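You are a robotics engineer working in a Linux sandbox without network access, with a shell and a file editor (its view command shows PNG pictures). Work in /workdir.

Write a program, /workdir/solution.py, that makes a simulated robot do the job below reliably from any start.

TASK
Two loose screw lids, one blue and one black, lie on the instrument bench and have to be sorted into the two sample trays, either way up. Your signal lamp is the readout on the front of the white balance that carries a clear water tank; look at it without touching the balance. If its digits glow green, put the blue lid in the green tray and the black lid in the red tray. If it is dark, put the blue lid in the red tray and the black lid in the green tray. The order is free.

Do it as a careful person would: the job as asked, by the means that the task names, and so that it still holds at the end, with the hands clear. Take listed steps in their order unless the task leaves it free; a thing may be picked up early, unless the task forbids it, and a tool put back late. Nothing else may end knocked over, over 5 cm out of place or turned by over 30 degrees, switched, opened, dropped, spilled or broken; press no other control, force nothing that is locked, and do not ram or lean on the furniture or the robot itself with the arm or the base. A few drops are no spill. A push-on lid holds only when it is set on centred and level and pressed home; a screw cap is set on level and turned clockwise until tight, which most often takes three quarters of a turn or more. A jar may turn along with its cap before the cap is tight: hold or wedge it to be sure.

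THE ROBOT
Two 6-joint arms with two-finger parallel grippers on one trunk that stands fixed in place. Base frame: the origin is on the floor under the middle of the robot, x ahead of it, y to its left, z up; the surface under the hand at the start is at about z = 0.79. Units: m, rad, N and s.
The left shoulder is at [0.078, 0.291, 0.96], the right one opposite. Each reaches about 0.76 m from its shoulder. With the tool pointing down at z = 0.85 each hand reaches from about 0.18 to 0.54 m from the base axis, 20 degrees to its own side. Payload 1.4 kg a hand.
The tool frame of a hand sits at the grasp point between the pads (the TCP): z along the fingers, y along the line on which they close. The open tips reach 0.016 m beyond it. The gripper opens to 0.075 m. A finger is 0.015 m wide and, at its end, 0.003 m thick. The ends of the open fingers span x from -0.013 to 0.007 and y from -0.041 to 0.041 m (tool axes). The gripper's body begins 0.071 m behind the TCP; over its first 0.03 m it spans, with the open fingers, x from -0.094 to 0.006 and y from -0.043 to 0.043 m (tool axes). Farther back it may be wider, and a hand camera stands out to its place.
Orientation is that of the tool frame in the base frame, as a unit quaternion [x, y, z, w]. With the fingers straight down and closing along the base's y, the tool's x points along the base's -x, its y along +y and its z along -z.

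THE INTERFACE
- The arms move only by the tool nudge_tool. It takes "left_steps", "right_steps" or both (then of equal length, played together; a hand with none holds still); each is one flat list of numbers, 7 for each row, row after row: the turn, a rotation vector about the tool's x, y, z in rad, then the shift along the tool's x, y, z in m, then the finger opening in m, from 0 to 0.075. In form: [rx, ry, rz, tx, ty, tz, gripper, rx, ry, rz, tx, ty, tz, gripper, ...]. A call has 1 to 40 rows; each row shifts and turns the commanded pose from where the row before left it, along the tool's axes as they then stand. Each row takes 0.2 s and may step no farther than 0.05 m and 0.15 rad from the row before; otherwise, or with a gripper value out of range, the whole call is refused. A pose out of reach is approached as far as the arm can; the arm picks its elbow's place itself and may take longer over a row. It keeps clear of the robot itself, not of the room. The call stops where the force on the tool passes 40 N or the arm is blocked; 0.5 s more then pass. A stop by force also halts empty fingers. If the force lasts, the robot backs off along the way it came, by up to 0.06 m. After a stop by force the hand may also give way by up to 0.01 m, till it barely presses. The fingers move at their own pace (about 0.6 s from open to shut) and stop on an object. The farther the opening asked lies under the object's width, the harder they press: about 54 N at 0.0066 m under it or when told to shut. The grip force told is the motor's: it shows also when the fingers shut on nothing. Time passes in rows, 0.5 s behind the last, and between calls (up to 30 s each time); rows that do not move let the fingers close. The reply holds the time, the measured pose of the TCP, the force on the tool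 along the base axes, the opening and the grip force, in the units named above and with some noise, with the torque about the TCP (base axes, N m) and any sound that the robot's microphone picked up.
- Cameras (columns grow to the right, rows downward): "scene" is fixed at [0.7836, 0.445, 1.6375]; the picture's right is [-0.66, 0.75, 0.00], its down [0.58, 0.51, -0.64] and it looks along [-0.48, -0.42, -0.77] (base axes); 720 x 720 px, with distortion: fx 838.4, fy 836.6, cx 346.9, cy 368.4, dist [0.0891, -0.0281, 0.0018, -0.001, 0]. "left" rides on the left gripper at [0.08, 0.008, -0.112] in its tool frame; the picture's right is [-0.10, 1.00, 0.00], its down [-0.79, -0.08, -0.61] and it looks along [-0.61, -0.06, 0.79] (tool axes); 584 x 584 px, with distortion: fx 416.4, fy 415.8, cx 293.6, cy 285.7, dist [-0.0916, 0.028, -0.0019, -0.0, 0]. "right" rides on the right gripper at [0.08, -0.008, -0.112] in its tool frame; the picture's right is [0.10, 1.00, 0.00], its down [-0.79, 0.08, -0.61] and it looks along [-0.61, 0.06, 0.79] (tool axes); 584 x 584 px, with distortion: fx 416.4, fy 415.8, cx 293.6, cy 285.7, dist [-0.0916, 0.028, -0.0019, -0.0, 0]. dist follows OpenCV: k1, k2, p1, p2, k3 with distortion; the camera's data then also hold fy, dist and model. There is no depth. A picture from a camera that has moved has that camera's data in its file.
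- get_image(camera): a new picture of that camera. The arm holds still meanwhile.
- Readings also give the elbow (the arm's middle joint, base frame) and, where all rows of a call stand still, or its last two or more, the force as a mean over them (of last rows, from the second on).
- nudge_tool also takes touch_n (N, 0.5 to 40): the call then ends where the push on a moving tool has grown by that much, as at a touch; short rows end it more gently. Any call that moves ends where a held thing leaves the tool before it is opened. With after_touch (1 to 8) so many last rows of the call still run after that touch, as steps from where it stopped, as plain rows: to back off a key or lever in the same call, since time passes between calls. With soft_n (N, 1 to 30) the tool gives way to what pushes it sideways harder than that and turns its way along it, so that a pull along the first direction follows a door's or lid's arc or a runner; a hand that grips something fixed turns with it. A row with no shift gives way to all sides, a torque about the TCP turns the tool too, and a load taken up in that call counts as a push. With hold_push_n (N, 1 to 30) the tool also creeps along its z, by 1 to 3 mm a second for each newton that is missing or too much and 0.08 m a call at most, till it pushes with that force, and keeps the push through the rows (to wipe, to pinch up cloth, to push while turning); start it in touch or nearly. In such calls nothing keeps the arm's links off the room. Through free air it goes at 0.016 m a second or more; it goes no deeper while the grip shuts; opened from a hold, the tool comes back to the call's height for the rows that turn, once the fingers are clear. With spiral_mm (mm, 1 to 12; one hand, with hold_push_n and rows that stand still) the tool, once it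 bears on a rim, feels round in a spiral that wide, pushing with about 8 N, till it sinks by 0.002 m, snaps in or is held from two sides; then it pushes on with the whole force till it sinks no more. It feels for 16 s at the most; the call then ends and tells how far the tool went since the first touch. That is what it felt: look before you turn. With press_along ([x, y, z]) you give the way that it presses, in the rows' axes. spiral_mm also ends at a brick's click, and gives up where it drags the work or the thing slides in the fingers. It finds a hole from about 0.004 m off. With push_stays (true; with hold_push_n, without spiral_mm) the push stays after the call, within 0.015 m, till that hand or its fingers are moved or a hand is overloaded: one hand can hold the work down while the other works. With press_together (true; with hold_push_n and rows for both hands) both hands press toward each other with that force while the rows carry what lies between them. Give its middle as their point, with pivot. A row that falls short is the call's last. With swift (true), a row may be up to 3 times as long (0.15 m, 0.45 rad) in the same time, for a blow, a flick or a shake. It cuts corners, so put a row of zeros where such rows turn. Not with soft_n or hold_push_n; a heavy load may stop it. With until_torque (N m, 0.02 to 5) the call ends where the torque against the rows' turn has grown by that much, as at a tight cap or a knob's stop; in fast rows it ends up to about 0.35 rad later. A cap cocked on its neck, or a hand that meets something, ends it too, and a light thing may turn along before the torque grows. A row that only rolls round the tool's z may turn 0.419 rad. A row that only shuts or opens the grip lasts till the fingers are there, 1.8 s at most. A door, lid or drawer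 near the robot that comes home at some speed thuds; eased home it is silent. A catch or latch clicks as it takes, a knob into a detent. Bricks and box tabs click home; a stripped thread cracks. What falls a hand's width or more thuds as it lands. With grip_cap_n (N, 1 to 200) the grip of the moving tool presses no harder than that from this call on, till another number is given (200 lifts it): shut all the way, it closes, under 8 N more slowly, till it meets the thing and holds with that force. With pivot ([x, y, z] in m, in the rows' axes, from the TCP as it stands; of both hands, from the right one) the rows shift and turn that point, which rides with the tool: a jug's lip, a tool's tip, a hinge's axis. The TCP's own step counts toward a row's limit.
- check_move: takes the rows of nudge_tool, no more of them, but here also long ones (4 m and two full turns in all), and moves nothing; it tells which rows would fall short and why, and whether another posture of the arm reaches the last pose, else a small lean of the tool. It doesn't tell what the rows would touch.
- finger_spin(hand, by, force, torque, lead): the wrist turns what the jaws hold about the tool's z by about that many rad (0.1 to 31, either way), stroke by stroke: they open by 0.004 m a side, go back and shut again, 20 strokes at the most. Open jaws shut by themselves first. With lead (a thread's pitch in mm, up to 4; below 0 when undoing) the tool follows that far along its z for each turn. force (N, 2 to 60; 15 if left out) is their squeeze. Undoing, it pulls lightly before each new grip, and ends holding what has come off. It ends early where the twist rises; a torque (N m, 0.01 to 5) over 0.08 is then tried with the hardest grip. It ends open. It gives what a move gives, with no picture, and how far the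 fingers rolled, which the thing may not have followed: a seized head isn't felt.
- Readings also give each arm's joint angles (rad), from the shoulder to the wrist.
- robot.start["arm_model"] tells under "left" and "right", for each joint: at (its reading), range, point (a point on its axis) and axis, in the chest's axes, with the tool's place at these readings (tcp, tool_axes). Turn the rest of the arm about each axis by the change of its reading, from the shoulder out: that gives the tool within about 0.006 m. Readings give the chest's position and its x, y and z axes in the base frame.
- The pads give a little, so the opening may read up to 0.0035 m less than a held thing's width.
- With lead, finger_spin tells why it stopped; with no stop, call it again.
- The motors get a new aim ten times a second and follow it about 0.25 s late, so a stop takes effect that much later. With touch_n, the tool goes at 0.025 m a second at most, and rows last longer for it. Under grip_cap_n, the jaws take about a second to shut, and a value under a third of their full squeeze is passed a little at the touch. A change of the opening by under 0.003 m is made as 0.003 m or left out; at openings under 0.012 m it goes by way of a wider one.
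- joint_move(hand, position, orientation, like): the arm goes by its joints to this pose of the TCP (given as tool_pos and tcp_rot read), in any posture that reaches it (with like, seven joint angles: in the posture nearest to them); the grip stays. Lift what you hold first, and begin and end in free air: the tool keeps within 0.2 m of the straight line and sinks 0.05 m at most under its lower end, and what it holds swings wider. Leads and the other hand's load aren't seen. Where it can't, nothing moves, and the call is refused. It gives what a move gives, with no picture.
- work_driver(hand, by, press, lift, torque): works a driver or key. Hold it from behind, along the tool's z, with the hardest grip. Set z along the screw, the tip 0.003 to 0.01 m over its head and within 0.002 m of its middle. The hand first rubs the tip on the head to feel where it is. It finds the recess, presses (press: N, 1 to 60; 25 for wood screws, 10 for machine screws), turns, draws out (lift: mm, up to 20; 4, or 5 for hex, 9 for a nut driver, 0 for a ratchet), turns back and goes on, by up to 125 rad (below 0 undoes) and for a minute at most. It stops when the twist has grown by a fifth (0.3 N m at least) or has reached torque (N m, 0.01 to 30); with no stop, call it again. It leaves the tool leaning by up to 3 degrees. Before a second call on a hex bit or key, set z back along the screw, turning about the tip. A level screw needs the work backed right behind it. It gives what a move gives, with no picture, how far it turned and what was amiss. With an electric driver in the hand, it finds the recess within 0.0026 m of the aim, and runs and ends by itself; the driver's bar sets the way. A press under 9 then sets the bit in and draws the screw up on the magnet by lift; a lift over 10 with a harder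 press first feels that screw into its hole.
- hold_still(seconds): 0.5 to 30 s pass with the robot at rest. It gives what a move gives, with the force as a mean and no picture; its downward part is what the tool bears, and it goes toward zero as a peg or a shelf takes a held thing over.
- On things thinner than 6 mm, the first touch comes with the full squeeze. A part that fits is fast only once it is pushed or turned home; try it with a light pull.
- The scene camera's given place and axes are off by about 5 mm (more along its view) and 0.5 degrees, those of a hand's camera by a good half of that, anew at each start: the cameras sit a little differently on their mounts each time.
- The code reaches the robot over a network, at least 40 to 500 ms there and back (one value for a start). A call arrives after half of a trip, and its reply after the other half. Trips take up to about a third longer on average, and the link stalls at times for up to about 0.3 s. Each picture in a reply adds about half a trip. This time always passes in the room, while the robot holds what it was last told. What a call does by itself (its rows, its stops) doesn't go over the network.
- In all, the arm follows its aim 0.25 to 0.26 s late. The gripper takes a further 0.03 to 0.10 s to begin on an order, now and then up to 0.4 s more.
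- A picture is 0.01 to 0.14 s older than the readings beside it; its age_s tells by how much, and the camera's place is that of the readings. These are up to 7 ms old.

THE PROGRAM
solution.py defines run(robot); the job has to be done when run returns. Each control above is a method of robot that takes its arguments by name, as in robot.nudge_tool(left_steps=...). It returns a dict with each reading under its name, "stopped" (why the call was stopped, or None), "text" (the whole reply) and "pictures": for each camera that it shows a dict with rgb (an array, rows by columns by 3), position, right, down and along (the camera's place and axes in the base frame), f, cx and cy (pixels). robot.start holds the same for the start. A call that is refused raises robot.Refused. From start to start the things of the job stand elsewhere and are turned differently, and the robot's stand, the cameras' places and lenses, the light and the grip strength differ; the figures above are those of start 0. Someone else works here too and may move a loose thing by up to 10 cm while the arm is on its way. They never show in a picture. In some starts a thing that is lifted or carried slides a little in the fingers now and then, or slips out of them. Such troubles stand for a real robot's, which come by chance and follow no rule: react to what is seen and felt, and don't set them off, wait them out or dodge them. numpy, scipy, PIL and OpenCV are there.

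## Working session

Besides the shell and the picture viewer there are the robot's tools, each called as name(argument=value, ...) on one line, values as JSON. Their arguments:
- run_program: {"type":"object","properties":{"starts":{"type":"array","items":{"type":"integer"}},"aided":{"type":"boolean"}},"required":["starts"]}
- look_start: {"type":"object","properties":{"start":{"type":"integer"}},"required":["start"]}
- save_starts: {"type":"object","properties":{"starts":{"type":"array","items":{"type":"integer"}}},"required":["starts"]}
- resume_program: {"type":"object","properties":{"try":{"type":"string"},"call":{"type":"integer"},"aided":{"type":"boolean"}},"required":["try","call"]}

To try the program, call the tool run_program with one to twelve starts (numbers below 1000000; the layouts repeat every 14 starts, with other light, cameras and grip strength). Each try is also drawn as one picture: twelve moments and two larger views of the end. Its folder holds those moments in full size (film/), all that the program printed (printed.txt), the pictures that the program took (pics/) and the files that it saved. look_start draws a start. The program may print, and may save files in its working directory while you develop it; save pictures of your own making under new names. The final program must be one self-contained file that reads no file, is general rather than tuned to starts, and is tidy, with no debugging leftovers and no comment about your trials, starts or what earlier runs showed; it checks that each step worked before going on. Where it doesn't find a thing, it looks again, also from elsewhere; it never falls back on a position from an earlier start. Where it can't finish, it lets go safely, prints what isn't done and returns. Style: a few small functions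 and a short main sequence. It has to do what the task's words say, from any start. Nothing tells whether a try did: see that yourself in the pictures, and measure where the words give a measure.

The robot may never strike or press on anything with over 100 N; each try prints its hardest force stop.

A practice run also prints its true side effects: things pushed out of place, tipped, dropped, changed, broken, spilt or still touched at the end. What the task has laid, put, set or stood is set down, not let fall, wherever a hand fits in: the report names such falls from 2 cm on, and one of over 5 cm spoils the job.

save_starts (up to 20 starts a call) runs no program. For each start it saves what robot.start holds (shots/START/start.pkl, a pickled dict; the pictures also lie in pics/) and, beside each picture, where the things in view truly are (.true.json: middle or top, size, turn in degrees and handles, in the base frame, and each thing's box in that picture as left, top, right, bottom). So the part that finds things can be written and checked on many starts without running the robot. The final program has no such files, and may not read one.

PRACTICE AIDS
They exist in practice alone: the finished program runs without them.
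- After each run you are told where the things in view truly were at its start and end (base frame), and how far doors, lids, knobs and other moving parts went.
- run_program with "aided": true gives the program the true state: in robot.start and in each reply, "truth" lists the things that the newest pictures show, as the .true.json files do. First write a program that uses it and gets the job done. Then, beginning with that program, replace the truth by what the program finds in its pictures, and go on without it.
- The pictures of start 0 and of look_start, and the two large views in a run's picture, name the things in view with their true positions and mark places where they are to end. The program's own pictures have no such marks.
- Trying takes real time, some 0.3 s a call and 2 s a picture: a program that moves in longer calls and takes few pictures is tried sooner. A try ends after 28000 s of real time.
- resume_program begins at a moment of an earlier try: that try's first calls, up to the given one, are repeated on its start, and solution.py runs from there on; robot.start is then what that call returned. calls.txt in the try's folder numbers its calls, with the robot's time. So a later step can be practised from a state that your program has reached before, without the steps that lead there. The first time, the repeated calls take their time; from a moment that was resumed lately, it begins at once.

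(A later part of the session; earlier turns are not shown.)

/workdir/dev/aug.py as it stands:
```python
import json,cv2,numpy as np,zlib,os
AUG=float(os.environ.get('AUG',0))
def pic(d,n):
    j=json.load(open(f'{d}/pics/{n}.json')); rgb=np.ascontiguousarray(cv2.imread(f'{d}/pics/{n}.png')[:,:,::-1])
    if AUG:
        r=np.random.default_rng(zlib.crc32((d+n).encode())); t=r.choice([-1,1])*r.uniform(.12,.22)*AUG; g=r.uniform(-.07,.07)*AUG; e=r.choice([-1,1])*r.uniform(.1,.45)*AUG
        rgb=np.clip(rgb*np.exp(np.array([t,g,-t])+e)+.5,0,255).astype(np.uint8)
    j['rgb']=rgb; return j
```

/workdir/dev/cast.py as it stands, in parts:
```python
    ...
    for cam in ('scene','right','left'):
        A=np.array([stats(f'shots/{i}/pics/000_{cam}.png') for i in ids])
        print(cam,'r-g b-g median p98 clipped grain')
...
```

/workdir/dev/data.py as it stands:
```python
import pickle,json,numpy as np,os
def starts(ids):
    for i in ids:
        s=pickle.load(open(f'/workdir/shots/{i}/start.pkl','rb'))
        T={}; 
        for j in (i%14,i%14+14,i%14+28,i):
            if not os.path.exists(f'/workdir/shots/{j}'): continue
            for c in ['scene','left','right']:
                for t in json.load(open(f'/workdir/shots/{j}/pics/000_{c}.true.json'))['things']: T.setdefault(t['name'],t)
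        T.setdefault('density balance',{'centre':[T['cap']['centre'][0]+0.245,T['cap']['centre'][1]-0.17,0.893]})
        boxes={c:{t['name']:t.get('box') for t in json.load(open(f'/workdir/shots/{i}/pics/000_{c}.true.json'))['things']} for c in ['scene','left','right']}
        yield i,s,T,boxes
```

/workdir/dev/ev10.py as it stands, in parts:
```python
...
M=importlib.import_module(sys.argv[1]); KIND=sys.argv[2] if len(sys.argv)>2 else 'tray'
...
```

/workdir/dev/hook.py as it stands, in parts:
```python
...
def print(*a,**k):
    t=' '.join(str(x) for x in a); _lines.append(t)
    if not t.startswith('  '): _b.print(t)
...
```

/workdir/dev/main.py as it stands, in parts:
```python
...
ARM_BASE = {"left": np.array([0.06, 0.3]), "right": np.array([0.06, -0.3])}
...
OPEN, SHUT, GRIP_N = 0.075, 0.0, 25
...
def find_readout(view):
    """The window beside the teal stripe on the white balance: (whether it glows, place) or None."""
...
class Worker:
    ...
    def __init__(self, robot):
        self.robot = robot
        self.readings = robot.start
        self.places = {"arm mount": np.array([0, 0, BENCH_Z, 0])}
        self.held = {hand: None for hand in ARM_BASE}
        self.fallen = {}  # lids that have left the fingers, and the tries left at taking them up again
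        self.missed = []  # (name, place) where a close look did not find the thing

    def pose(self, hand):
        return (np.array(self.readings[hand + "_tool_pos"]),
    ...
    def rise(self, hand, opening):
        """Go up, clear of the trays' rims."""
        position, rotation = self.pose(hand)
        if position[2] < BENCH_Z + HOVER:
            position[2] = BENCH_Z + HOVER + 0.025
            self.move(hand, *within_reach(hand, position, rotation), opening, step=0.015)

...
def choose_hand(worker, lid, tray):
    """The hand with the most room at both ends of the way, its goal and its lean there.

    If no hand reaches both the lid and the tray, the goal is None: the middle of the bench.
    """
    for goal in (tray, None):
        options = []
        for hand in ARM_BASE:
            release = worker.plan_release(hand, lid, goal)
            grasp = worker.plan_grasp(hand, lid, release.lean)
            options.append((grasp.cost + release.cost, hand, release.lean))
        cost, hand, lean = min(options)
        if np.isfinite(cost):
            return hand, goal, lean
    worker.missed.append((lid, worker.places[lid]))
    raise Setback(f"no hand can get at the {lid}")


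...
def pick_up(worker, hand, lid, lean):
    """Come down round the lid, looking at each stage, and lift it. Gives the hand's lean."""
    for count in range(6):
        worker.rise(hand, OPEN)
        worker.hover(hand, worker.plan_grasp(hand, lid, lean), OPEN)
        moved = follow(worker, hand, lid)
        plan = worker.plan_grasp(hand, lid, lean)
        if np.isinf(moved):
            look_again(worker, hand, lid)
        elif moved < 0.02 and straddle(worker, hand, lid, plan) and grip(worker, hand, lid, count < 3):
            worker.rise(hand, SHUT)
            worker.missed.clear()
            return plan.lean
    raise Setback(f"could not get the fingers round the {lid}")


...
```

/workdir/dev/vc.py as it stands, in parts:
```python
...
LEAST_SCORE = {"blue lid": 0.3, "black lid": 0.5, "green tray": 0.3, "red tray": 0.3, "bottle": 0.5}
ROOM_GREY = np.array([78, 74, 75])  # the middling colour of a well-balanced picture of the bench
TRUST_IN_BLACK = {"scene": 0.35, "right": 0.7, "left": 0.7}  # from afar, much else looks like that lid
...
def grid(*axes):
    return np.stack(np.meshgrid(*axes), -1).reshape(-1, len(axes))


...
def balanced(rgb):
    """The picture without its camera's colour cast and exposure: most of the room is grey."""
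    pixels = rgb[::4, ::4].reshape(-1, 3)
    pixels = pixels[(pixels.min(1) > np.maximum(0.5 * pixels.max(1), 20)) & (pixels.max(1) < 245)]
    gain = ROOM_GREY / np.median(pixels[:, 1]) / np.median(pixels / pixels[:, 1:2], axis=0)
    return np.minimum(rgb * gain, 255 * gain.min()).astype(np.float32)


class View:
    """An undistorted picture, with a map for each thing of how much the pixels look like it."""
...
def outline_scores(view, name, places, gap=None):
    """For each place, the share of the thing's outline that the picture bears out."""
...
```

```bash
cd /workdir; export OMP_NUM_THREADS=1 OPENBLAS_NUM_THREADS=1; grep -l -i "find_readout" dev/*.py | grep -v -E "main|v[abc].py|hook"; for k in black blue; do for m in main vc; do echo "$k $m"; python dev/ev10.py $m $k | head -8; done; echo "$k vc AUG"; AUG=1 python dev/ev10.py vc $k | head -8; done
```

```text
dev/ev11.py
dev/ev2.py
dev/ev3.py
dev/rd.py
black main
242 missed 17 err rms [6.2 7.7 7.9] z range [-33.5 -22.  -10.2   6.7  12.1  15.9]
008_start10 108_left black lid False [nan nan nan]
009_start25 148_left black lid False [10.5 24.6 -9. ]
009_start25 372_left black lid False [  4.2  35.9 -21.5]
010_start16 068_right black lid False [nan nan nan]
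010_start20 051_right black lid False [nan nan nan]
010_start20 061_right black lid False [nan nan nan]
010_start39 085_left black lid False [ 52.6 -13.8 -33.5]
black vc
242 missed 16 err rms [6.2 7.7 7.8] z range [-33.5 -20.8 -10.4   6.9  12.4  15.9]
008_start10 108_left black lid False [nan nan nan]
009_start25 148_left black lid False [10.9 24.4 -8.8]
009_start25 372_left black lid False [  4.2  35.9 -21.5]
010_start16 068_right black lid False [nan nan nan]
010_start20 051_right black lid False [nan nan nan]
010_start20 061_right black lid False [nan nan nan]
010_start39 085_left black lid False [ 52.6 -13.8 -33.5]
black vc AUG
242 missed 16 err rms [6.2 7.8 7.9] z range [-33.5 -21.4 -10.5   6.5  11.9  16.4]
008_start10 108_left black lid False [nan nan nan]
009_start25 148_left black lid False [ 9.9 23.7 -8.6]
009_start25 372_left black lid False [  6.5  41.8 -25.3]
010_start16 068_right black lid False [nan nan nan]
010_start20 051_right black lid False [nan nan nan]
010_start20 061_right black lid False [nan nan nan]
010_start39 085_left black lid False [ 52.6 -13.8 -33.5]
blue main
198 missed 0 err rms [10.2 13.9  9.7] z range [-31.4 -21.  -11.9  11.8  24.4  25.2]
008_start10 117_right blue lid True [ 59.3  63.6 -24. ]
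008_start10 124_right blue lid True [ 20.7  56.1 -10.4]
008_start10 130_right blue lid True [ 34.4  42.7 -12.2]
008_start10 156_right blue lid True [ 33.6  42.5 -10.9]
008_start10 185_right blue lid True [ 36.6  44.  -13.4]
008_start10 193_right blue lid True [ 19.5  53.4 -16. ]
008_start10 200_right blue lid True [13.1 57.   0. ]
blue vc
198 missed 0 err rms [ 9.2 12.7  9.6] z range [-31.4 -19.2 -11.8  13.1  24.9  26.3]
008_start10 124_right blue lid True [ 32.8  42.9 -10. ]
008_start10 130_right blue lid True [ 33.   41.6 -10.5]
008_start10 156_right blue lid True [32.1 41.3 -9. ]
008_start10 185_right blue lid True [ 36.6  43.5 -12.9]
008_start10 193_right blue lid True [ 16.4  50.  -12.2]
008_start10 200_right blue lid True [12.6 56.5  0.4]
008_start10 221_right blue lid True [ 36.8  43.9 -14. ]
blue vc AUG
198 missed 2 err rms [10.8 14.   9.7] z range [-31.4 -23.  -12.1  11.8  19.6  27.4]
008_start10 117_right blue lid True [ 59.5  63.7 -24.1]
008_start10 124_right blue lid True [ 33.3  43.3 -10.7]
008_start10 130_right blue lid True [ 34.2  42.3 -11.8]
008_start10 156_right blue lid True [ 36.7  44.1 -14.3]
008_start10 185_right blue lid True [ 36.7  43.5 -13.1]
008_start10 193_right blue lid True [ 18.9  52.2 -14.9]
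008_start10 200_right blue lid True [12.7 56.6  0.2]
```

```bash
cd /workdir; export OMP_NUM_THREADS=1 OPENBLAS_NUM_THREADS=1; for m in main vc; do echo "tray $m"; python dev/ev10.py $m tray | head -1; done; echo "tray vc AUG"; AUG=1 python dev/ev10.py vc tray | head -1
```

```text
tray main
164 missed 1 err rms [ 8.6  7.2 12.2] z range [-29.7 -26.8 -16.1  10.2  26.9  28.8]
tray vc
164 missed 0 err rms [ 8.7  7.2 12.3] z range [-30.  -26.7 -15.9  10.8  26.6  28.4]
tray vc AUG
164 missed 0 err rms [ 8.7  7.3 12.4] z range [-30.  -28.4 -16.1  10.8  25.9  28.8]
```

```bash
cd /workdir; export OMP_NUM_THREADS=1 OPENBLAS_NUM_THREADS=1; cp dev/vc.py dev/main.py; python dev/ev10.py main black | grep nan | awk '{print $1,$2}' > /tmp/miss.txt; python - <<'E'
import sys,pickle,cv2,numpy as np; sys.path.insert(0,'dev')
import main as M; from aug import pic
S={(i[0][5:],i[1]):i for i in pickle.load(open('dev/closeset.pkl','rb')) if i[2]=='black lid'}; tiles=[]
for l in open('/tmp/miss.txt'):
    d,n,_,t,tilt=S[tuple(l.split())]; cam=n[4:]; v=M.View({'pictures':{cam:pic(d,n)}},cam); q=v.matrix@(t+[0,0,.01]-v.eye); c=q[:2]/q[2]
    im=np.ascontiguousarray((np.clip((np.exp(v.log_rgb)-8)/255,0,1)**0.7*255).astype(np.uint8)[:,:,::-1]); s=0.9
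    T=cv2.warpAffine(im,np.array([[s,0,110-s*c[0]],[0,s,110-s*c[1]]]),(220,220))
    P=M.grid(np.arange(t[0]-.04,t[0]+.04,.004),np.arange(t[1]-.04,t[1]+.04,.004),M.BENCH_Z+np.array([-.016,0,.016]),[0]); sc=M.outline_scores(v,'black lid',P).max()
    cv2.putText(T,f'{d[5:8]}_{d[14:]} {n} {sc:.2f}',(2,12),0,0.45,(0,255,255),1); tiles.append(T)
tiles+=[tiles[0]*0]*(-len(tiles)%6)
cv2.imwrite('dev/m.png',np.vstack([np.hstack(tiles[i:i+6]) for i in range(0,len(tiles),6)]))
E
cat dev/ev3.py
```

```text
import sys,time; sys.path.insert(0,'/workdir/dev')
from data import *; from main import *; import main
from ov import project
np.set_printoptions(suppress=True,precision=3,linewidth=200)
def darken(p,place,colour):
    """paint the digits out: fill the window's inside"""
    v=View(p); hit=[]
    g=main.glows
    main.glows=lambda view,c:(hit.append(c),g(view,c))[1]
    find_readout(v); main.glows=g
    K=np.array([[p['f'],0,p['cx']],[0,p['fy'],p['cy']],[0,0,1]]); im=cv2.undistort(p['rgb'],K,p['dist'])
    m=cv2.erode(cv2.drawContours(np.zeros(im.shape[:2],np.uint8),[hit[-1]],0,1,-1),np.ones((3,3)))
    im[m>0]=np.clip(np.array(colour)+np.random.randn(int(m.sum()),3)*3,0,255)
    return dict(p,rgb=im,dist=np.zeros(5))
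if __name__=='__main__':
  RO=[];DK=[]
  for i,s,T,B in starts(range(40)):
    pics=[s['pictures'][c] for c in('scene','right','left')]; views=[View(p) for p in pics]
    b=T['density balance']['centre']; ro=[find_readout(v) for v in views]
    f=lambda r:''.join({True:'L',False:'D',None:'-'}[g] for p,g in r)
    RO.append(f(ro))
    for p,g in ro:
        if p is not None and (apart(p,[b[0]-.112,b[1]+.04])>0.04 or abs(np.angle(np.exp(1j*p[3])))>0.15): print(i,'readout off',p,b)
    if ro[0][1]: DK.append(f([find_readout(View(darken(pics[0],ro[0][0],c))) for c in((5,8,5),(10,40,15),(60,70,62))]))
    if 'cleaner bottle' in T:
        t=T['cleaner bottle']['centre']
        print(i,[[('T' if apart(p,t)<0.05 else 'f')+'%.2f'%sc for sc,p in sightings(v,'bottle')] for v in views],end='; ')
  print();print(' '.join(RO)); print(' '.join(DK))
```

View /workdir/dev/m.png

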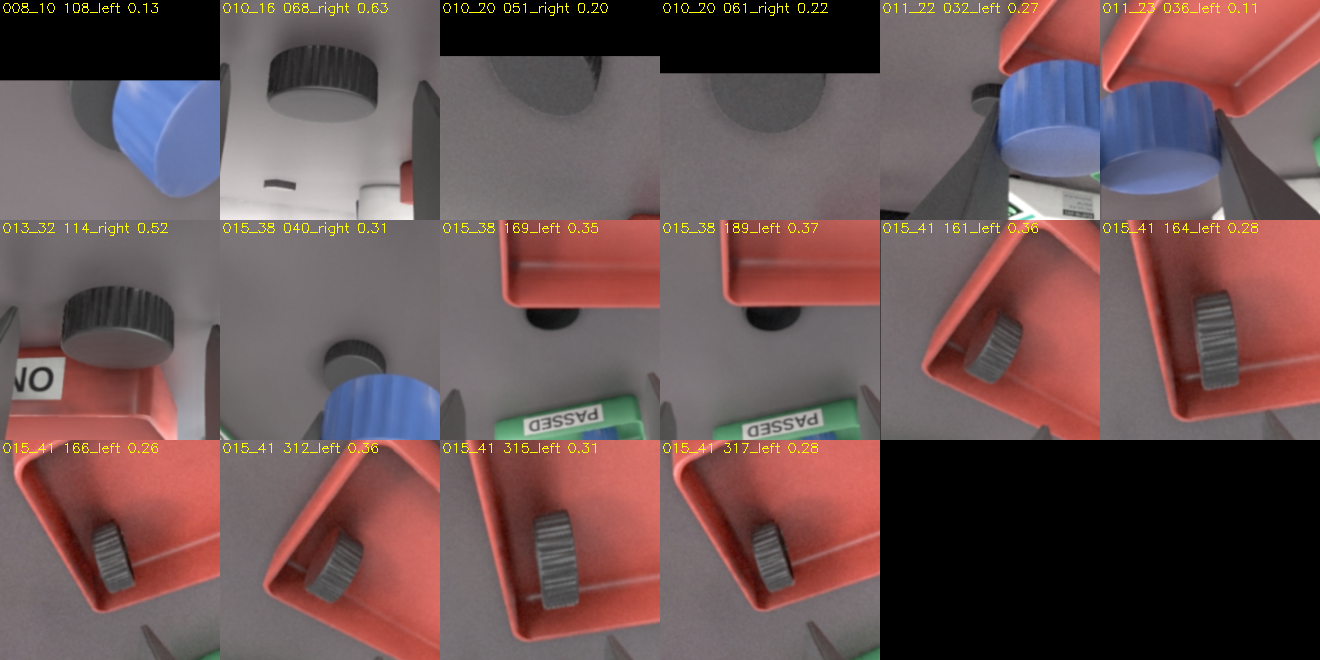

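```bash
cd /workdir; export OMP_NUM_THREADS=1 OPENBLAS_NUM_THREADS=1; python - <<'E'
s=open('dev/main.py').read()
def rep(a,b):
    global s
    assert s.count(a)==1,a
    s=s.replace(a,b)
rep('''        self.missed = []  # (name, place) where a close look did not find the thing
''','''        self.missed = []  # (name, place) where a close look did not find the thing
        self.vain_tries = {hand: 0 for hand in ARM_BASE}  # at a lid, since that hand last lifted one
''')
rep('''            options.append((grasp.cost + release.cost, hand, release.lean))
''','''            doubt = 2 * min(worker.vain_tries[hand], 3)
            options.append((grasp.cost + release.cost + doubt, hand, release.lean))
''')
rep('''    for count in range(6):
        worker.rise(hand, OPEN)
''','''    worker.vain_tries[hand] += 1
    for count in range(6):
        worker.rise(hand, OPEN)
''')
rep('''            worker.missed.clear()
            return plan.lean
''','''            worker.missed, worker.vain_tries[hand] = [], 0
            return plan.lean
''')
rep('''    """The picture without its camera's colour cast and exposure: most of the room is grey."""''','''    """The picture with its camera's colour cast and exposure evened out; most of the room is grey."""''')
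rep('''# the middling colour of a well-balanced picture of the bench''','''# the middling colour to which every picture is brought''')
open('dev/main.py','w').write(s)
E
awk 'length>110' dev/main.py
cat > dev/ev12.py <<'E'
# paint the lit window dark in several shades and see what is read
import sys,pickle,cv2,numpy as np,collections; sys.path.insert(0,'/workdir/dev')
import main as M; from aug import pic
from multiprocessing import Pool
items,_=pickle.load(open('dev/ev11_vc_0.pkl','rb'))
def job(it):
    d,n,k=it; cam=n[4:]; p=pic(d,n); hit=[]; g=M.glows
    M.glows=lambda v,c:(hit.append(c),g(v,c))[1]; r=M.find_readout(M.View({'pictures':{cam:p}},cam)); M.glows=g
    if not r: return []
    K=np.array([[p['f'],0,p['cx']],[0,p['fy'],p['cy']],[0,0,1]]); im0=cv2.undistort(p['rgb'],K,np.array(p['dist'],float)); out=[]
    m=cv2.erode(cv2.drawContours(np.zeros(im0.shape[:2],np.uint8),[hit[-1]],0,1,-1),np.ones((3,3)))
    for c in ((5,8,5),(10,40,15),(60,70,62)):
        im=im0.copy(); im[m>0]=np.clip(np.array(c)+np.random.randn(int(m.sum()),3)*3,0,255)
        r=M.find_readout(M.View({'pictures':{cam:dict(p,rgb=im,dist=np.zeros(5))}},cam)); out.append((cam,r and r[0]))
    return out
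if __name__=='__main__': print(sorted(collections.Counter(x for r in Pool(2).map(job,items) for x in r).items(),key=str))
E
python dev/ev12.py; AUG=1 python dev/ev12.py; cat dev/main.py dev/hook.py > solution.py; python -c "import solution"
```

```text
[(('left', False), 69), (('right', False), 99), (('scene', False), 297)]
[(('left', False), 30), (('right', False), 83), (('right', None), 1), (('scene', False), 266), (('scene', None), 1)]
```

run_program(starts=[106,222,235,267], aided=true)

```text
start 106: the program ran to its end; ended at 127 s after 94 calls; force stops 0; side effects: none; picture: runs/027_start106/film.png
truly, at the start (base frame, m): cap middle [0.4, -0.12, 0.803], turned -90.0 degrees; tray pass top [0.663, -0.03, 0.794], turned 156.0 degrees; lid middle [0.39, 0.01, 0.798], turned -90.0 degrees; tray hold top [0.41, 0.182, 0.794], turned 94.0 degrees; sample tray middle [0.41, 0.182, 0.807], turned 94.0 degrees; cleaner bottle middle [0.577, 0.236, 0.874], turned 46.0 degrees; density balance power button middle [0.536, -0.312, 0.839], slid to -0.0 (shut 0.0, open 0.003); density balance zero button middle [0.536, -0.338, 0.839], slid to -0.0 (shut 0.0, open 0.003); density balance enter button middle [0.536, -0.368, 0.839], slid to -0.0 (shut 0.0, open 0.003); fifth instrument bench drawer middle [0.421, 0.095, 0.619], slid to 0.0 (shut 0.0, open 0.36); water tank middle [0.66, -0.29, 0.897], turned -90.0 degrees; sample tray middle [0.663, -0.03, 0.807], turned 156.0 degrees; density balance middle [0.645, -0.29, 0.893], turned -90.0 degrees; sixth instrument bench drawer middle [0.421, -0.315, 0.619], slid to 0.0 (shut 0.0, open 0.36); hard rubber durometer lever middle [0.586, 0.43, 1.097], turned to 0.5 degrees (shut 0.0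, open 70.0); gauge block middle [0.68, 0.24, 0.795], turned -90.0 degrees
truly, at the end (base frame, m): cap middle [0.677, -0.021, 0.807], turned -63.0 degrees; tray pass top [0.667, -0.032, 0.794], turned 156.0 degrees; lid middle [0.411, 0.188, 0.802], turned -67.0 degrees; tray hold top [0.411, 0.181, 0.794], turned 94.0 degrees; sample tray middle [0.411, 0.181, 0.807], turned 94.0 degrees; density balance power button middle [0.536, -0.312, 0.839], slid to -0.0 (shut 0.0, open 0.003); density balance zero button middle [0.536, -0.338, 0.839], slid to -0.0 (shut 0.0, open 0.003); density balance enter button middle [0.536, -0.368, 0.839], slid to -0.0 (shut 0.0, open 0.003); hard rubber durometer lever middle [0.586, 0.43, 1.097], turned to 0.5 degrees (shut 0.0, open 70.0); cleaner bottle middle [0.577, 0.236, 0.874], turned 46.0 degrees; hard rubber durometer power button middle [0.55, 0.432, 0.837], slid to -0.0 (shut 0.0, open 0.003); hard rubber durometer head middle [0.565, 0.49, 1.13], slid to 0.0003 (shut 0.0, open 0.036); water tank middle [0.66, -0.29, 0.897], turned -90.0 degrees; hard rubber durometer middle [0.6, 0.49, 0.955], turned -90.0 degrees; density balance middle [0.645, -0.29, 0.893], turned -90.0 degrees; sixth instrument bench drawer middle [0.421, -0.315, 0.619], slid to 0.0 (shut 0.0, open 0.36)
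truly, parts that move: density balance power button slides from 0 (shut) to 3 (open) mm: -0 at the start, -0 to -0 on the way, -0 at the end; density balance zero button slides from 0 (shut) to 3 (open) mm: -0 at the start, -0 to -0 on the way, -0 at the end; density balance enter button slides from 0 (shut) to 3 (open) mm: -0 at the start, -0 to -0 on the way, -0 at the end; fifth instrument bench drawer slides from 0 (shut) to 360 (open) mm: 0 at the start, 0 to 0 on the way, 0 at the end; sixth instrument bench drawer slides from 0 (shut) to 360 (open) mm: 0 at the start, 0 to 0 on the way, 0 at the end; hard rubber durometer lever turns from 0 (shut) to 70 (open) degrees: 0.5 at the start, 0.5 to 0.5 on the way, 0.5 at the end; hard rubber durometer head slides from 0 (shut) to 36 (open) mm: 0.3 at the start, 0.3 to 0.3 on the way, 0.3 at the end; hard rubber durometer power button slides from 0 (shut) to 3 (open) mm: -0 at the start, -0 to -0 on the way, -0 at the end
The readout glows.
The blue lid is in the green tray.
The black lid is in the red tray.

start 222: the program ran to its end; ended at 142 s after 83 calls; force stops 0; side effects: none; picture: runs/027_start222/film.png
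truly, at the start (base frame, m): cap middle [0.35, -0.12, 0.803], turned -90.0 degrees; tray pass top [0.57, 0.003, 0.794], turned 169.0 degrees; lid middle [0.34, 0.01, 0.798], turned -90.0 degrees; tray hold top [0.409, 0.216, 0.794], turned -38.0 degrees; sample tray middle [0.409, 0.216, 0.807], turned -38.0 degrees; density balance power button middle [0.486, -0.312, 0.839], slid to -0.0 (shut 0.0, open 0.003); density balance zero button middle [0.486, -0.338, 0.839], slid to -0.0 (shut 0.0, open 0.003); sample tray middle [0.57, 0.003, 0.807], turned 169.0 degrees; density balance enter button middle [0.486, -0.368, 0.839], slid to -0.0 (shut 0.0, open 0.003); hard rubber durometer lever middle [0.536, 0.43, 1.097], turned to 0.5 degrees (shut 0.0, open 70.0); water tank middle [0.61, -0.29, 0.897], turned -90.0 degrees; density balance middle [0.595, -0.29, 0.893], turned -90.0 degrees; hard rubber durometer power button middle [0.5, 0.432, 0.837], slid to -0.0 (shut 0.0, open 0.003); cleaner bottle middle [0.605, 0.334, 0.874], turned -114.0 degrees; fifth instrument bench drawer middle [0.371, 0.095, 0.619], slid to 0.0 (shut 0.0, open 0.36); gauge block middle [0.63, 0.24, 0.795], turned -90.0 degrees
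truly, at the end (base frame, m): cap middle [0.575, 0.011, 0.807], turned -80.0 degrees; tray pass top [0.57, 0.003, 0.794], turned 169.0 degrees; lid middle [0.434, 0.235, 0.802], turned -43.0 degrees; tray hold top [0.41, 0.223, 0.794], turned -36.0 degrees; sample tray middle [0.41, 0.223, 0.807], turned -36.0 degrees; density balance power button middle [0.486, -0.312, 0.839], slid to -0.0 (shut 0.0, open 0.003); density balance zero button middle [0.486, -0.338, 0.839], slid to -0.0 (shut 0.0, open 0.003); density balance enter button middle [0.486, -0.368, 0.839], slid to -0.0 (shut 0.0, open 0.003); hard rubber durometer lever middle [0.536, 0.43, 1.097], turned to 0.5 degrees (shut 0.0, open 70.0); hard rubber durometer power button middle [0.5, 0.432, 0.837], slid to -0.0 (shut 0.0, open 0.003); hard rubber durometer head middle [0.515, 0.49, 1.13], slid to 0.0003 (shut 0.0, open 0.036); water tank middle [0.61, -0.29, 0.897], turned -90.0 degrees; cleaner bottle middle [0.605, 0.334, 0.874], turned -114.0 degrees; hard rubber durometer middle [0.55, 0.49, 0.955], turned -90.0 degrees; density balance middle [0.595, -0.29, 0.893], turned -90.0 degrees; gauge block middle [0.63, 0.24, 0.795], turned -90.0 degrees
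truly, parts that move: density balance power button slides from 0 (shut) to 3 (open) mm: -0 at the start, -0 to -0 on the way, -0 at the end; density balance zero button slides from 0 (shut) to 3 (open) mm: -0 at the start, -0 to -0 on the way, -0 at the end; density balance enter button slides from 0 (shut) to 3 (open) mm: -0 at the start, -0 to -0 on the way, -0 at the end; hard rubber durometer lever turns from 0 (shut) to 70 (open) degrees: 0.5 at the start, 0.5 to 0.5 on the way, 0.5 at the end; hard rubber durometer power button slides from 0 (shut) to 3 (open) mm: -0 at the start, -0 to -0 on the way, -0 at the end; fifth instrument bench drawer slides from 0 (shut) to 360 (open) mm: 0 at the start, 0 to 0 on the way, 0 at the end; hard rubber durometer head slides from 0 (shut) to 36 (open) mm: 0.3 at the start, 0.3 to 0.3 on the way, 0.3 at the end; hard rubber durometer zero button slides from 0 (shut) to 3 (open) mm: -0 at the start, -0 to -0 on the way, -0 at the end
The readout glows.
The blue lid is in the green tray.
The black lid is in the red tray.

start 235: the program ran to its end; ended at 127 s after 81 calls; force stops 0; side effects: none; picture: runs/027_start235/film.png
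truly, at the start (base frame, m): cap middle [0.4, -0.12, 0.803], turned -90.0 degrees; tray pass top [0.694, 0.005, 0.794], turned -10.0 degrees; lid middle [0.39, 0.01, 0.798], turned -90.0 degrees; tray hold top [0.53, 0.182, 0.794], turned -5.0 degrees; sample tray middle [0.53, 0.182, 0.807], turned -5.0 degrees; cleaner bottle middle [0.521, 0.327, 0.874], turned 27.0 degrees; density balance power button middle [0.536, -0.312, 0.839], slid to -0.0 (shut 0.0, open 0.003); density balance zero button middle [0.536, -0.338, 0.839], slid to -0.0 (shut 0.0, open 0.003); density balance enter button middle [0.536, -0.368, 0.839], slid to -0.0 (shut 0.0, open 0.003); fifth instrument bench drawer middle [0.421, 0.095, 0.619], slid to 0.0 (shut 0.0, open 0.36); water tank middle [0.66, -0.29, 0.897], turned -90.0 degrees; hard rubber durometer power button middle [0.55, 0.432, 0.837], slid to -0.0 (shut 0.0, open 0.003); hard rubber durometer lever middle [0.586, 0.43, 1.097], turned to 0.5 degrees (shut 0.0, open 70.0); density balance middle [0.645, -0.29, 0.893], turned -90.0 degrees; sixth instrument bench drawer middle [0.421, -0.315, 0.619], slid to 0.0 (shut 0.0, open 0.36); gauge block middle [0.68, 0.24, 0.795], turned -90.0 degrees
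truly, at the end (base frame, m): cap middle [0.674, -0.004, 0.807], turned -70.0 degrees; lid middle [0.535, 0.181, 0.802], turned -75.0 degrees; tray hold top [0.53, 0.182, 0.794], turned -5.0 degrees; cleaner bottle middle [0.521, 0.327, 0.874], turned 27.0 degrees; density balance power button middle [0.536, -0.312, 0.839], slid to -0.0 (shut 0.0, open 0.003); density balance zero button middle [0.536, -0.338, 0.839], slid to -0.0 (shut 0.0, open 0.003); density balance enter button middle [0.536, -0.368, 0.839], slid to -0.0 (shut 0.0, open 0.003); hard rubber durometer lever middle [0.586, 0.43, 1.097], turned to 0.5 degrees (shut 0.0, open 70.0); hard rubber durometer power button middle [0.55, 0.432, 0.837], slid to -0.0 (shut 0.0, open 0.003); sample tray middle [0.53, 0.182, 0.807], turned -5.0 degrees; hard rubber durometer head middle [0.565, 0.49, 1.13], slid to 0.0003 (shut 0.0, open 0.036); water tank middle [0.66, -0.29, 0.897], turned -90.0 degrees; hard rubber durometer middle [0.6, 0.49, 0.955], turned -90.0 degrees; density balance middle [0.645, -0.29, 0.893], turned -90.0 degrees; sixth instrument bench drawer middle [0.421, -0.315, 0.619], slid to 0.0 (shut 0.0, open 0.36)
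truly, parts that move: density balance power button slides from 0 (shut) to 3 (open) mm: -0 at the start, -0 to -0 on the way, -0 at the end; density balance zero button slides from 0 (shut) to 3 (open) mm: -0 at the start, -0 to -0 on the way, -0 at the end; density balance enter button slides from 0 (shut) to 3 (open) mm: -0 at the start, -0 to -0 on the way, -0 at the end; fifth instrument bench drawer slides from 0 (shut) to 360 (open) mm: 0 at the start, 0 to 0 on the way, 0 at the end; hard rubber durometer power button slides from 0 (shut) to 3 (open) mm: -0 at the start, -0 to -0 on the way, -0 at the end; hard rubber durometer lever turns from 0 (shut) to 70 (open) degrees: 0.5 at the start, 0.5 to 0.5 on the way, 0.5 at the end; sixth instrument bench drawer slides from 0 (shut) to 360 (open) mm: 0 at the start, 0 to 0 on the way, 0 at the end; hard rubber durometer head slides from 0 (shut) to 36 (open) mm: 0.3 at the start, 0.3 to 0.3 on the way, 0.3 at the end
The readout glows.
The blue lid is in the green tray.
The black lid is in the red tray.

start 267: the program ran to its end; ended at 139 s after 92 calls; force stops 0; side effects: none; picture: runs/027_start267/film.png
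truly, at the start (base frame, m): cap middle [0.35, -0.12, 0.803], turned -90.0 degrees; tray pass top [0.581, -0.082, 0.794], turned 166.0 degrees; lid middle [0.34, 0.01, 0.798], turned -90.0 degrees; tray hold top [0.477, 0.125, 0.794], turned 117.0 degrees; density balance power button middle [0.486, -0.312, 0.839], slid to -0.0 (shut 0.0, open 0.003); density balance zero button middle [0.486, -0.338, 0.839], slid to -0.0 (shut 0.0, open 0.003); density balance enter button middle [0.486, -0.368, 0.839], slid to -0.0 (shut 0.0, open 0.003); cleaner bottle middle [0.435, 0.31, 0.874], turned 108.0 degrees; sample tray middle [0.477, 0.125, 0.807], turned 117.0 degrees; water tank middle [0.61, -0.29, 0.897], turned -90.0 degrees; density balance middle [0.595, -0.29, 0.893], turned -90.0 degrees; sample tray middle [0.581, -0.082, 0.807], turned 166.0 degrees; hard rubber durometer lever middle [0.536, 0.43, 1.097], turned to 0.5 degrees (shut 0.0, open 70.0); gauge block middle [0.63, 0.24, 0.795], turned -90.0 degrees; hard rubber durometer head middle [0.515, 0.49, 1.13], slid to 0.0003 (shut 0.0, open 0.036)
truly, at the end (base frame, m): cap middle [0.58, -0.065, 0.807], turned -106.0 degrees; tray pass top [0.583, -0.081, 0.794], turned 166.0 degrees; lid middle [0.469, 0.136, 0.802], turned -53.0 degrees; tray hold top [0.478, 0.132, 0.794], turned 117.0 degrees; cleaner bottle middle [0.435, 0.31, 0.874], turned 108.0 degrees; density balance power button middle [0.486, -0.312, 0.839], slid to -0.0 (shut 0.0, open 0.003); density balance zero button middle [0.486, -0.338, 0.839], slid to -0.0 (shut 0.0, open 0.003); density balance enter button middle [0.486, -0.368, 0.839], slid to -0.0 (shut 0.0, open 0.003); hard rubber durometer lever middle [0.536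, 0.43, 1.097], turned to 0.5 degrees (shut 0.0, open 70.0); hard rubber durometer power button middle [0.5, 0.432, 0.837], slid to -0.0 (shut 0.0, open 0.003); hard rubber durometer head middle [0.515, 0.49, 1.13], slid to 0.0003 (shut 0.0, open 0.036); sample tray middle [0.478, 0.132, 0.807], turned 117.0 degrees; water tank middle [0.61, -0.29, 0.897], turned -90.0 degrees; hard rubber durometer middle [0.55, 0.49, 0.955], turned -90.0 degrees; density balance middle [0.595, -0.29, 0.893], turned -90.0 degrees; sixth instrument bench drawer middle [0.371, -0.315, 0.619], slid to 0.0 (shut 0.0, open 0.36)
truly, parts that move: density balance power button slides from 0 (shut) to 3 (open) mm: -0 at the start, -0 to -0 on the way, -0 at the end; density balance zero button slides from 0 (shut) to 3 (open) mm: -0 at the start, -0 to -0 on the way, -0 at the end; density balance enter button slides from 0 (shut) to 3 (open) mm: -0 at the start, -0 to -0 on the way, -0 at the end; hard rubber durometer lever turns from 0 (shut) to 70 (open) degrees: 0.5 at the start, 0.5 to 0.5 on the way, 0.5 at the end; hard rubber durometer head slides from 0 (shut) to 36 (open) mm: 0.3 at the start, 0.3 to 0.3 on the way, 0.3 at the end; sixth instrument bench drawer slides from 0 (shut) to 360 (open) mm: 0 at the start, 0 to 0 on the way, 0 at the end; hard rubber durometer power button slides from 0 (shut) to 3 (open) mm: -0 at the start, -0 to -0 on the way, -0 at the end; fifth instrument bench drawer slides from 0 (shut) to 360 (open) mm: 0 at the start, 0 to 0 on the way, 0 at the end
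The readout glows.
The blue lid is in the green tray.
The black lid is in the red tray.
```

```bash
cd /workdir; export OMP_NUM_THREADS=1 OPENBLAS_NUM_THREADS=1; cp dev/main.py solution.py; python - <<'E'
s=open('dev/aug.py').read()
s=s.replace("    j['rgb']=rgb;","""    B,N=float(os.environ.get('BLUR',0)),float(os.environ.get('NOISE',0))
    if B: rgb=cv2.GaussianBlur(rgb,(0,0),B)
    if N: rgb=np.clip(rgb+np.random.default_rng(1).normal(0,N,rgb.shape)+.5,0,255).astype(np.uint8)
    j['rgb']=rgb;""")
open('dev/aug.py','w').write(s)
import cv2,numpy as np,os
ids=sorted(int(x) for x in os.listdir('shots'))
for cam in ('scene','left','right'):
    v=[]
    for i in ids:
        g=cv2.imread(f'shots/{i}/pics/000_{cam}.png',0).astype(np.float32)
        m=lambda s:np.hypot(*np.gradient(cv2.GaussianBlur(g,(0,0),s)))
        a,b=m(0.7),m(2.5); k=(b>np.percentile(b,97))&(a>=cv2.dilate(a,np.ones((3,3)))*0.95); r=np.percentile(a[k]/b[k],60)
        v.append(np.sqrt(max((2.5**2-r*r*0.49)/(r*r-1),0)))
    print(cam,'edge sigma px',np.round(np.percentile(v,[0,5,50,95,99,100]),2),[ids[k] for k in np.argsort(v)[-3:]])
E
for e in "BLUR=1.5" "NOISE=6"; do echo $e; env $e python dev/ev10.py main black | head -1; env $e python dev/ev11.py main 2; done
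```

```text
scene edge sigma px [0.43 0.48 0.63 0.76 0.77 0.77] [244, 106, 12]
left edge sigma px [0.43 0.55 0.73 0.96 1.07 1.1 ] [248, 219, 19]
right edge sigma px [0.47 0.55 0.73 1.01 1.08 1.09] [266, 209, 273]
BLUR=1.5
242 missed 14 err rms [6.2 7.7 7.8] z range [-33.7 -23.   -9.8   6.4  12.   17.4]
  scene blue lid hit=60; black lid false=1 hit=58 second=1; green tray hit=60; red tray hit=60; bottle false=3 hit=32 miss=25; readout hit=34 miss=26
  right blue lid hit=43; black lid hit=43; green tray false=6 hit=29 miss=8; red tray false=3 hit=40; bottle false=1 hit=16 miss=26; readout hit=25 miss=18
  left blue lid ; black lid ; green tray ; red tray ; bottle ; readout 
NOISE=6
242 missed 17 err rms [6.4 8.1 8.3] z range [-33.5 -22.3 -12.5   6.   13.4  17. ]
  scene blue lid hit=60; black lid false=1 hit=58 second=1; green tray hit=60; red tray hit=60; bottle false=3 hit=32 miss=25; readout hit=48 miss=12
  right blue lid hit=43; black lid hit=43; green tray false=6 hit=30 miss=7; red tray false=3 hit=40; bottle false=4 hit=31 miss=8; readout hit=36 miss=7
  left blue lid ; black lid ; green tray ; red tray ; bottle ; readout 
```

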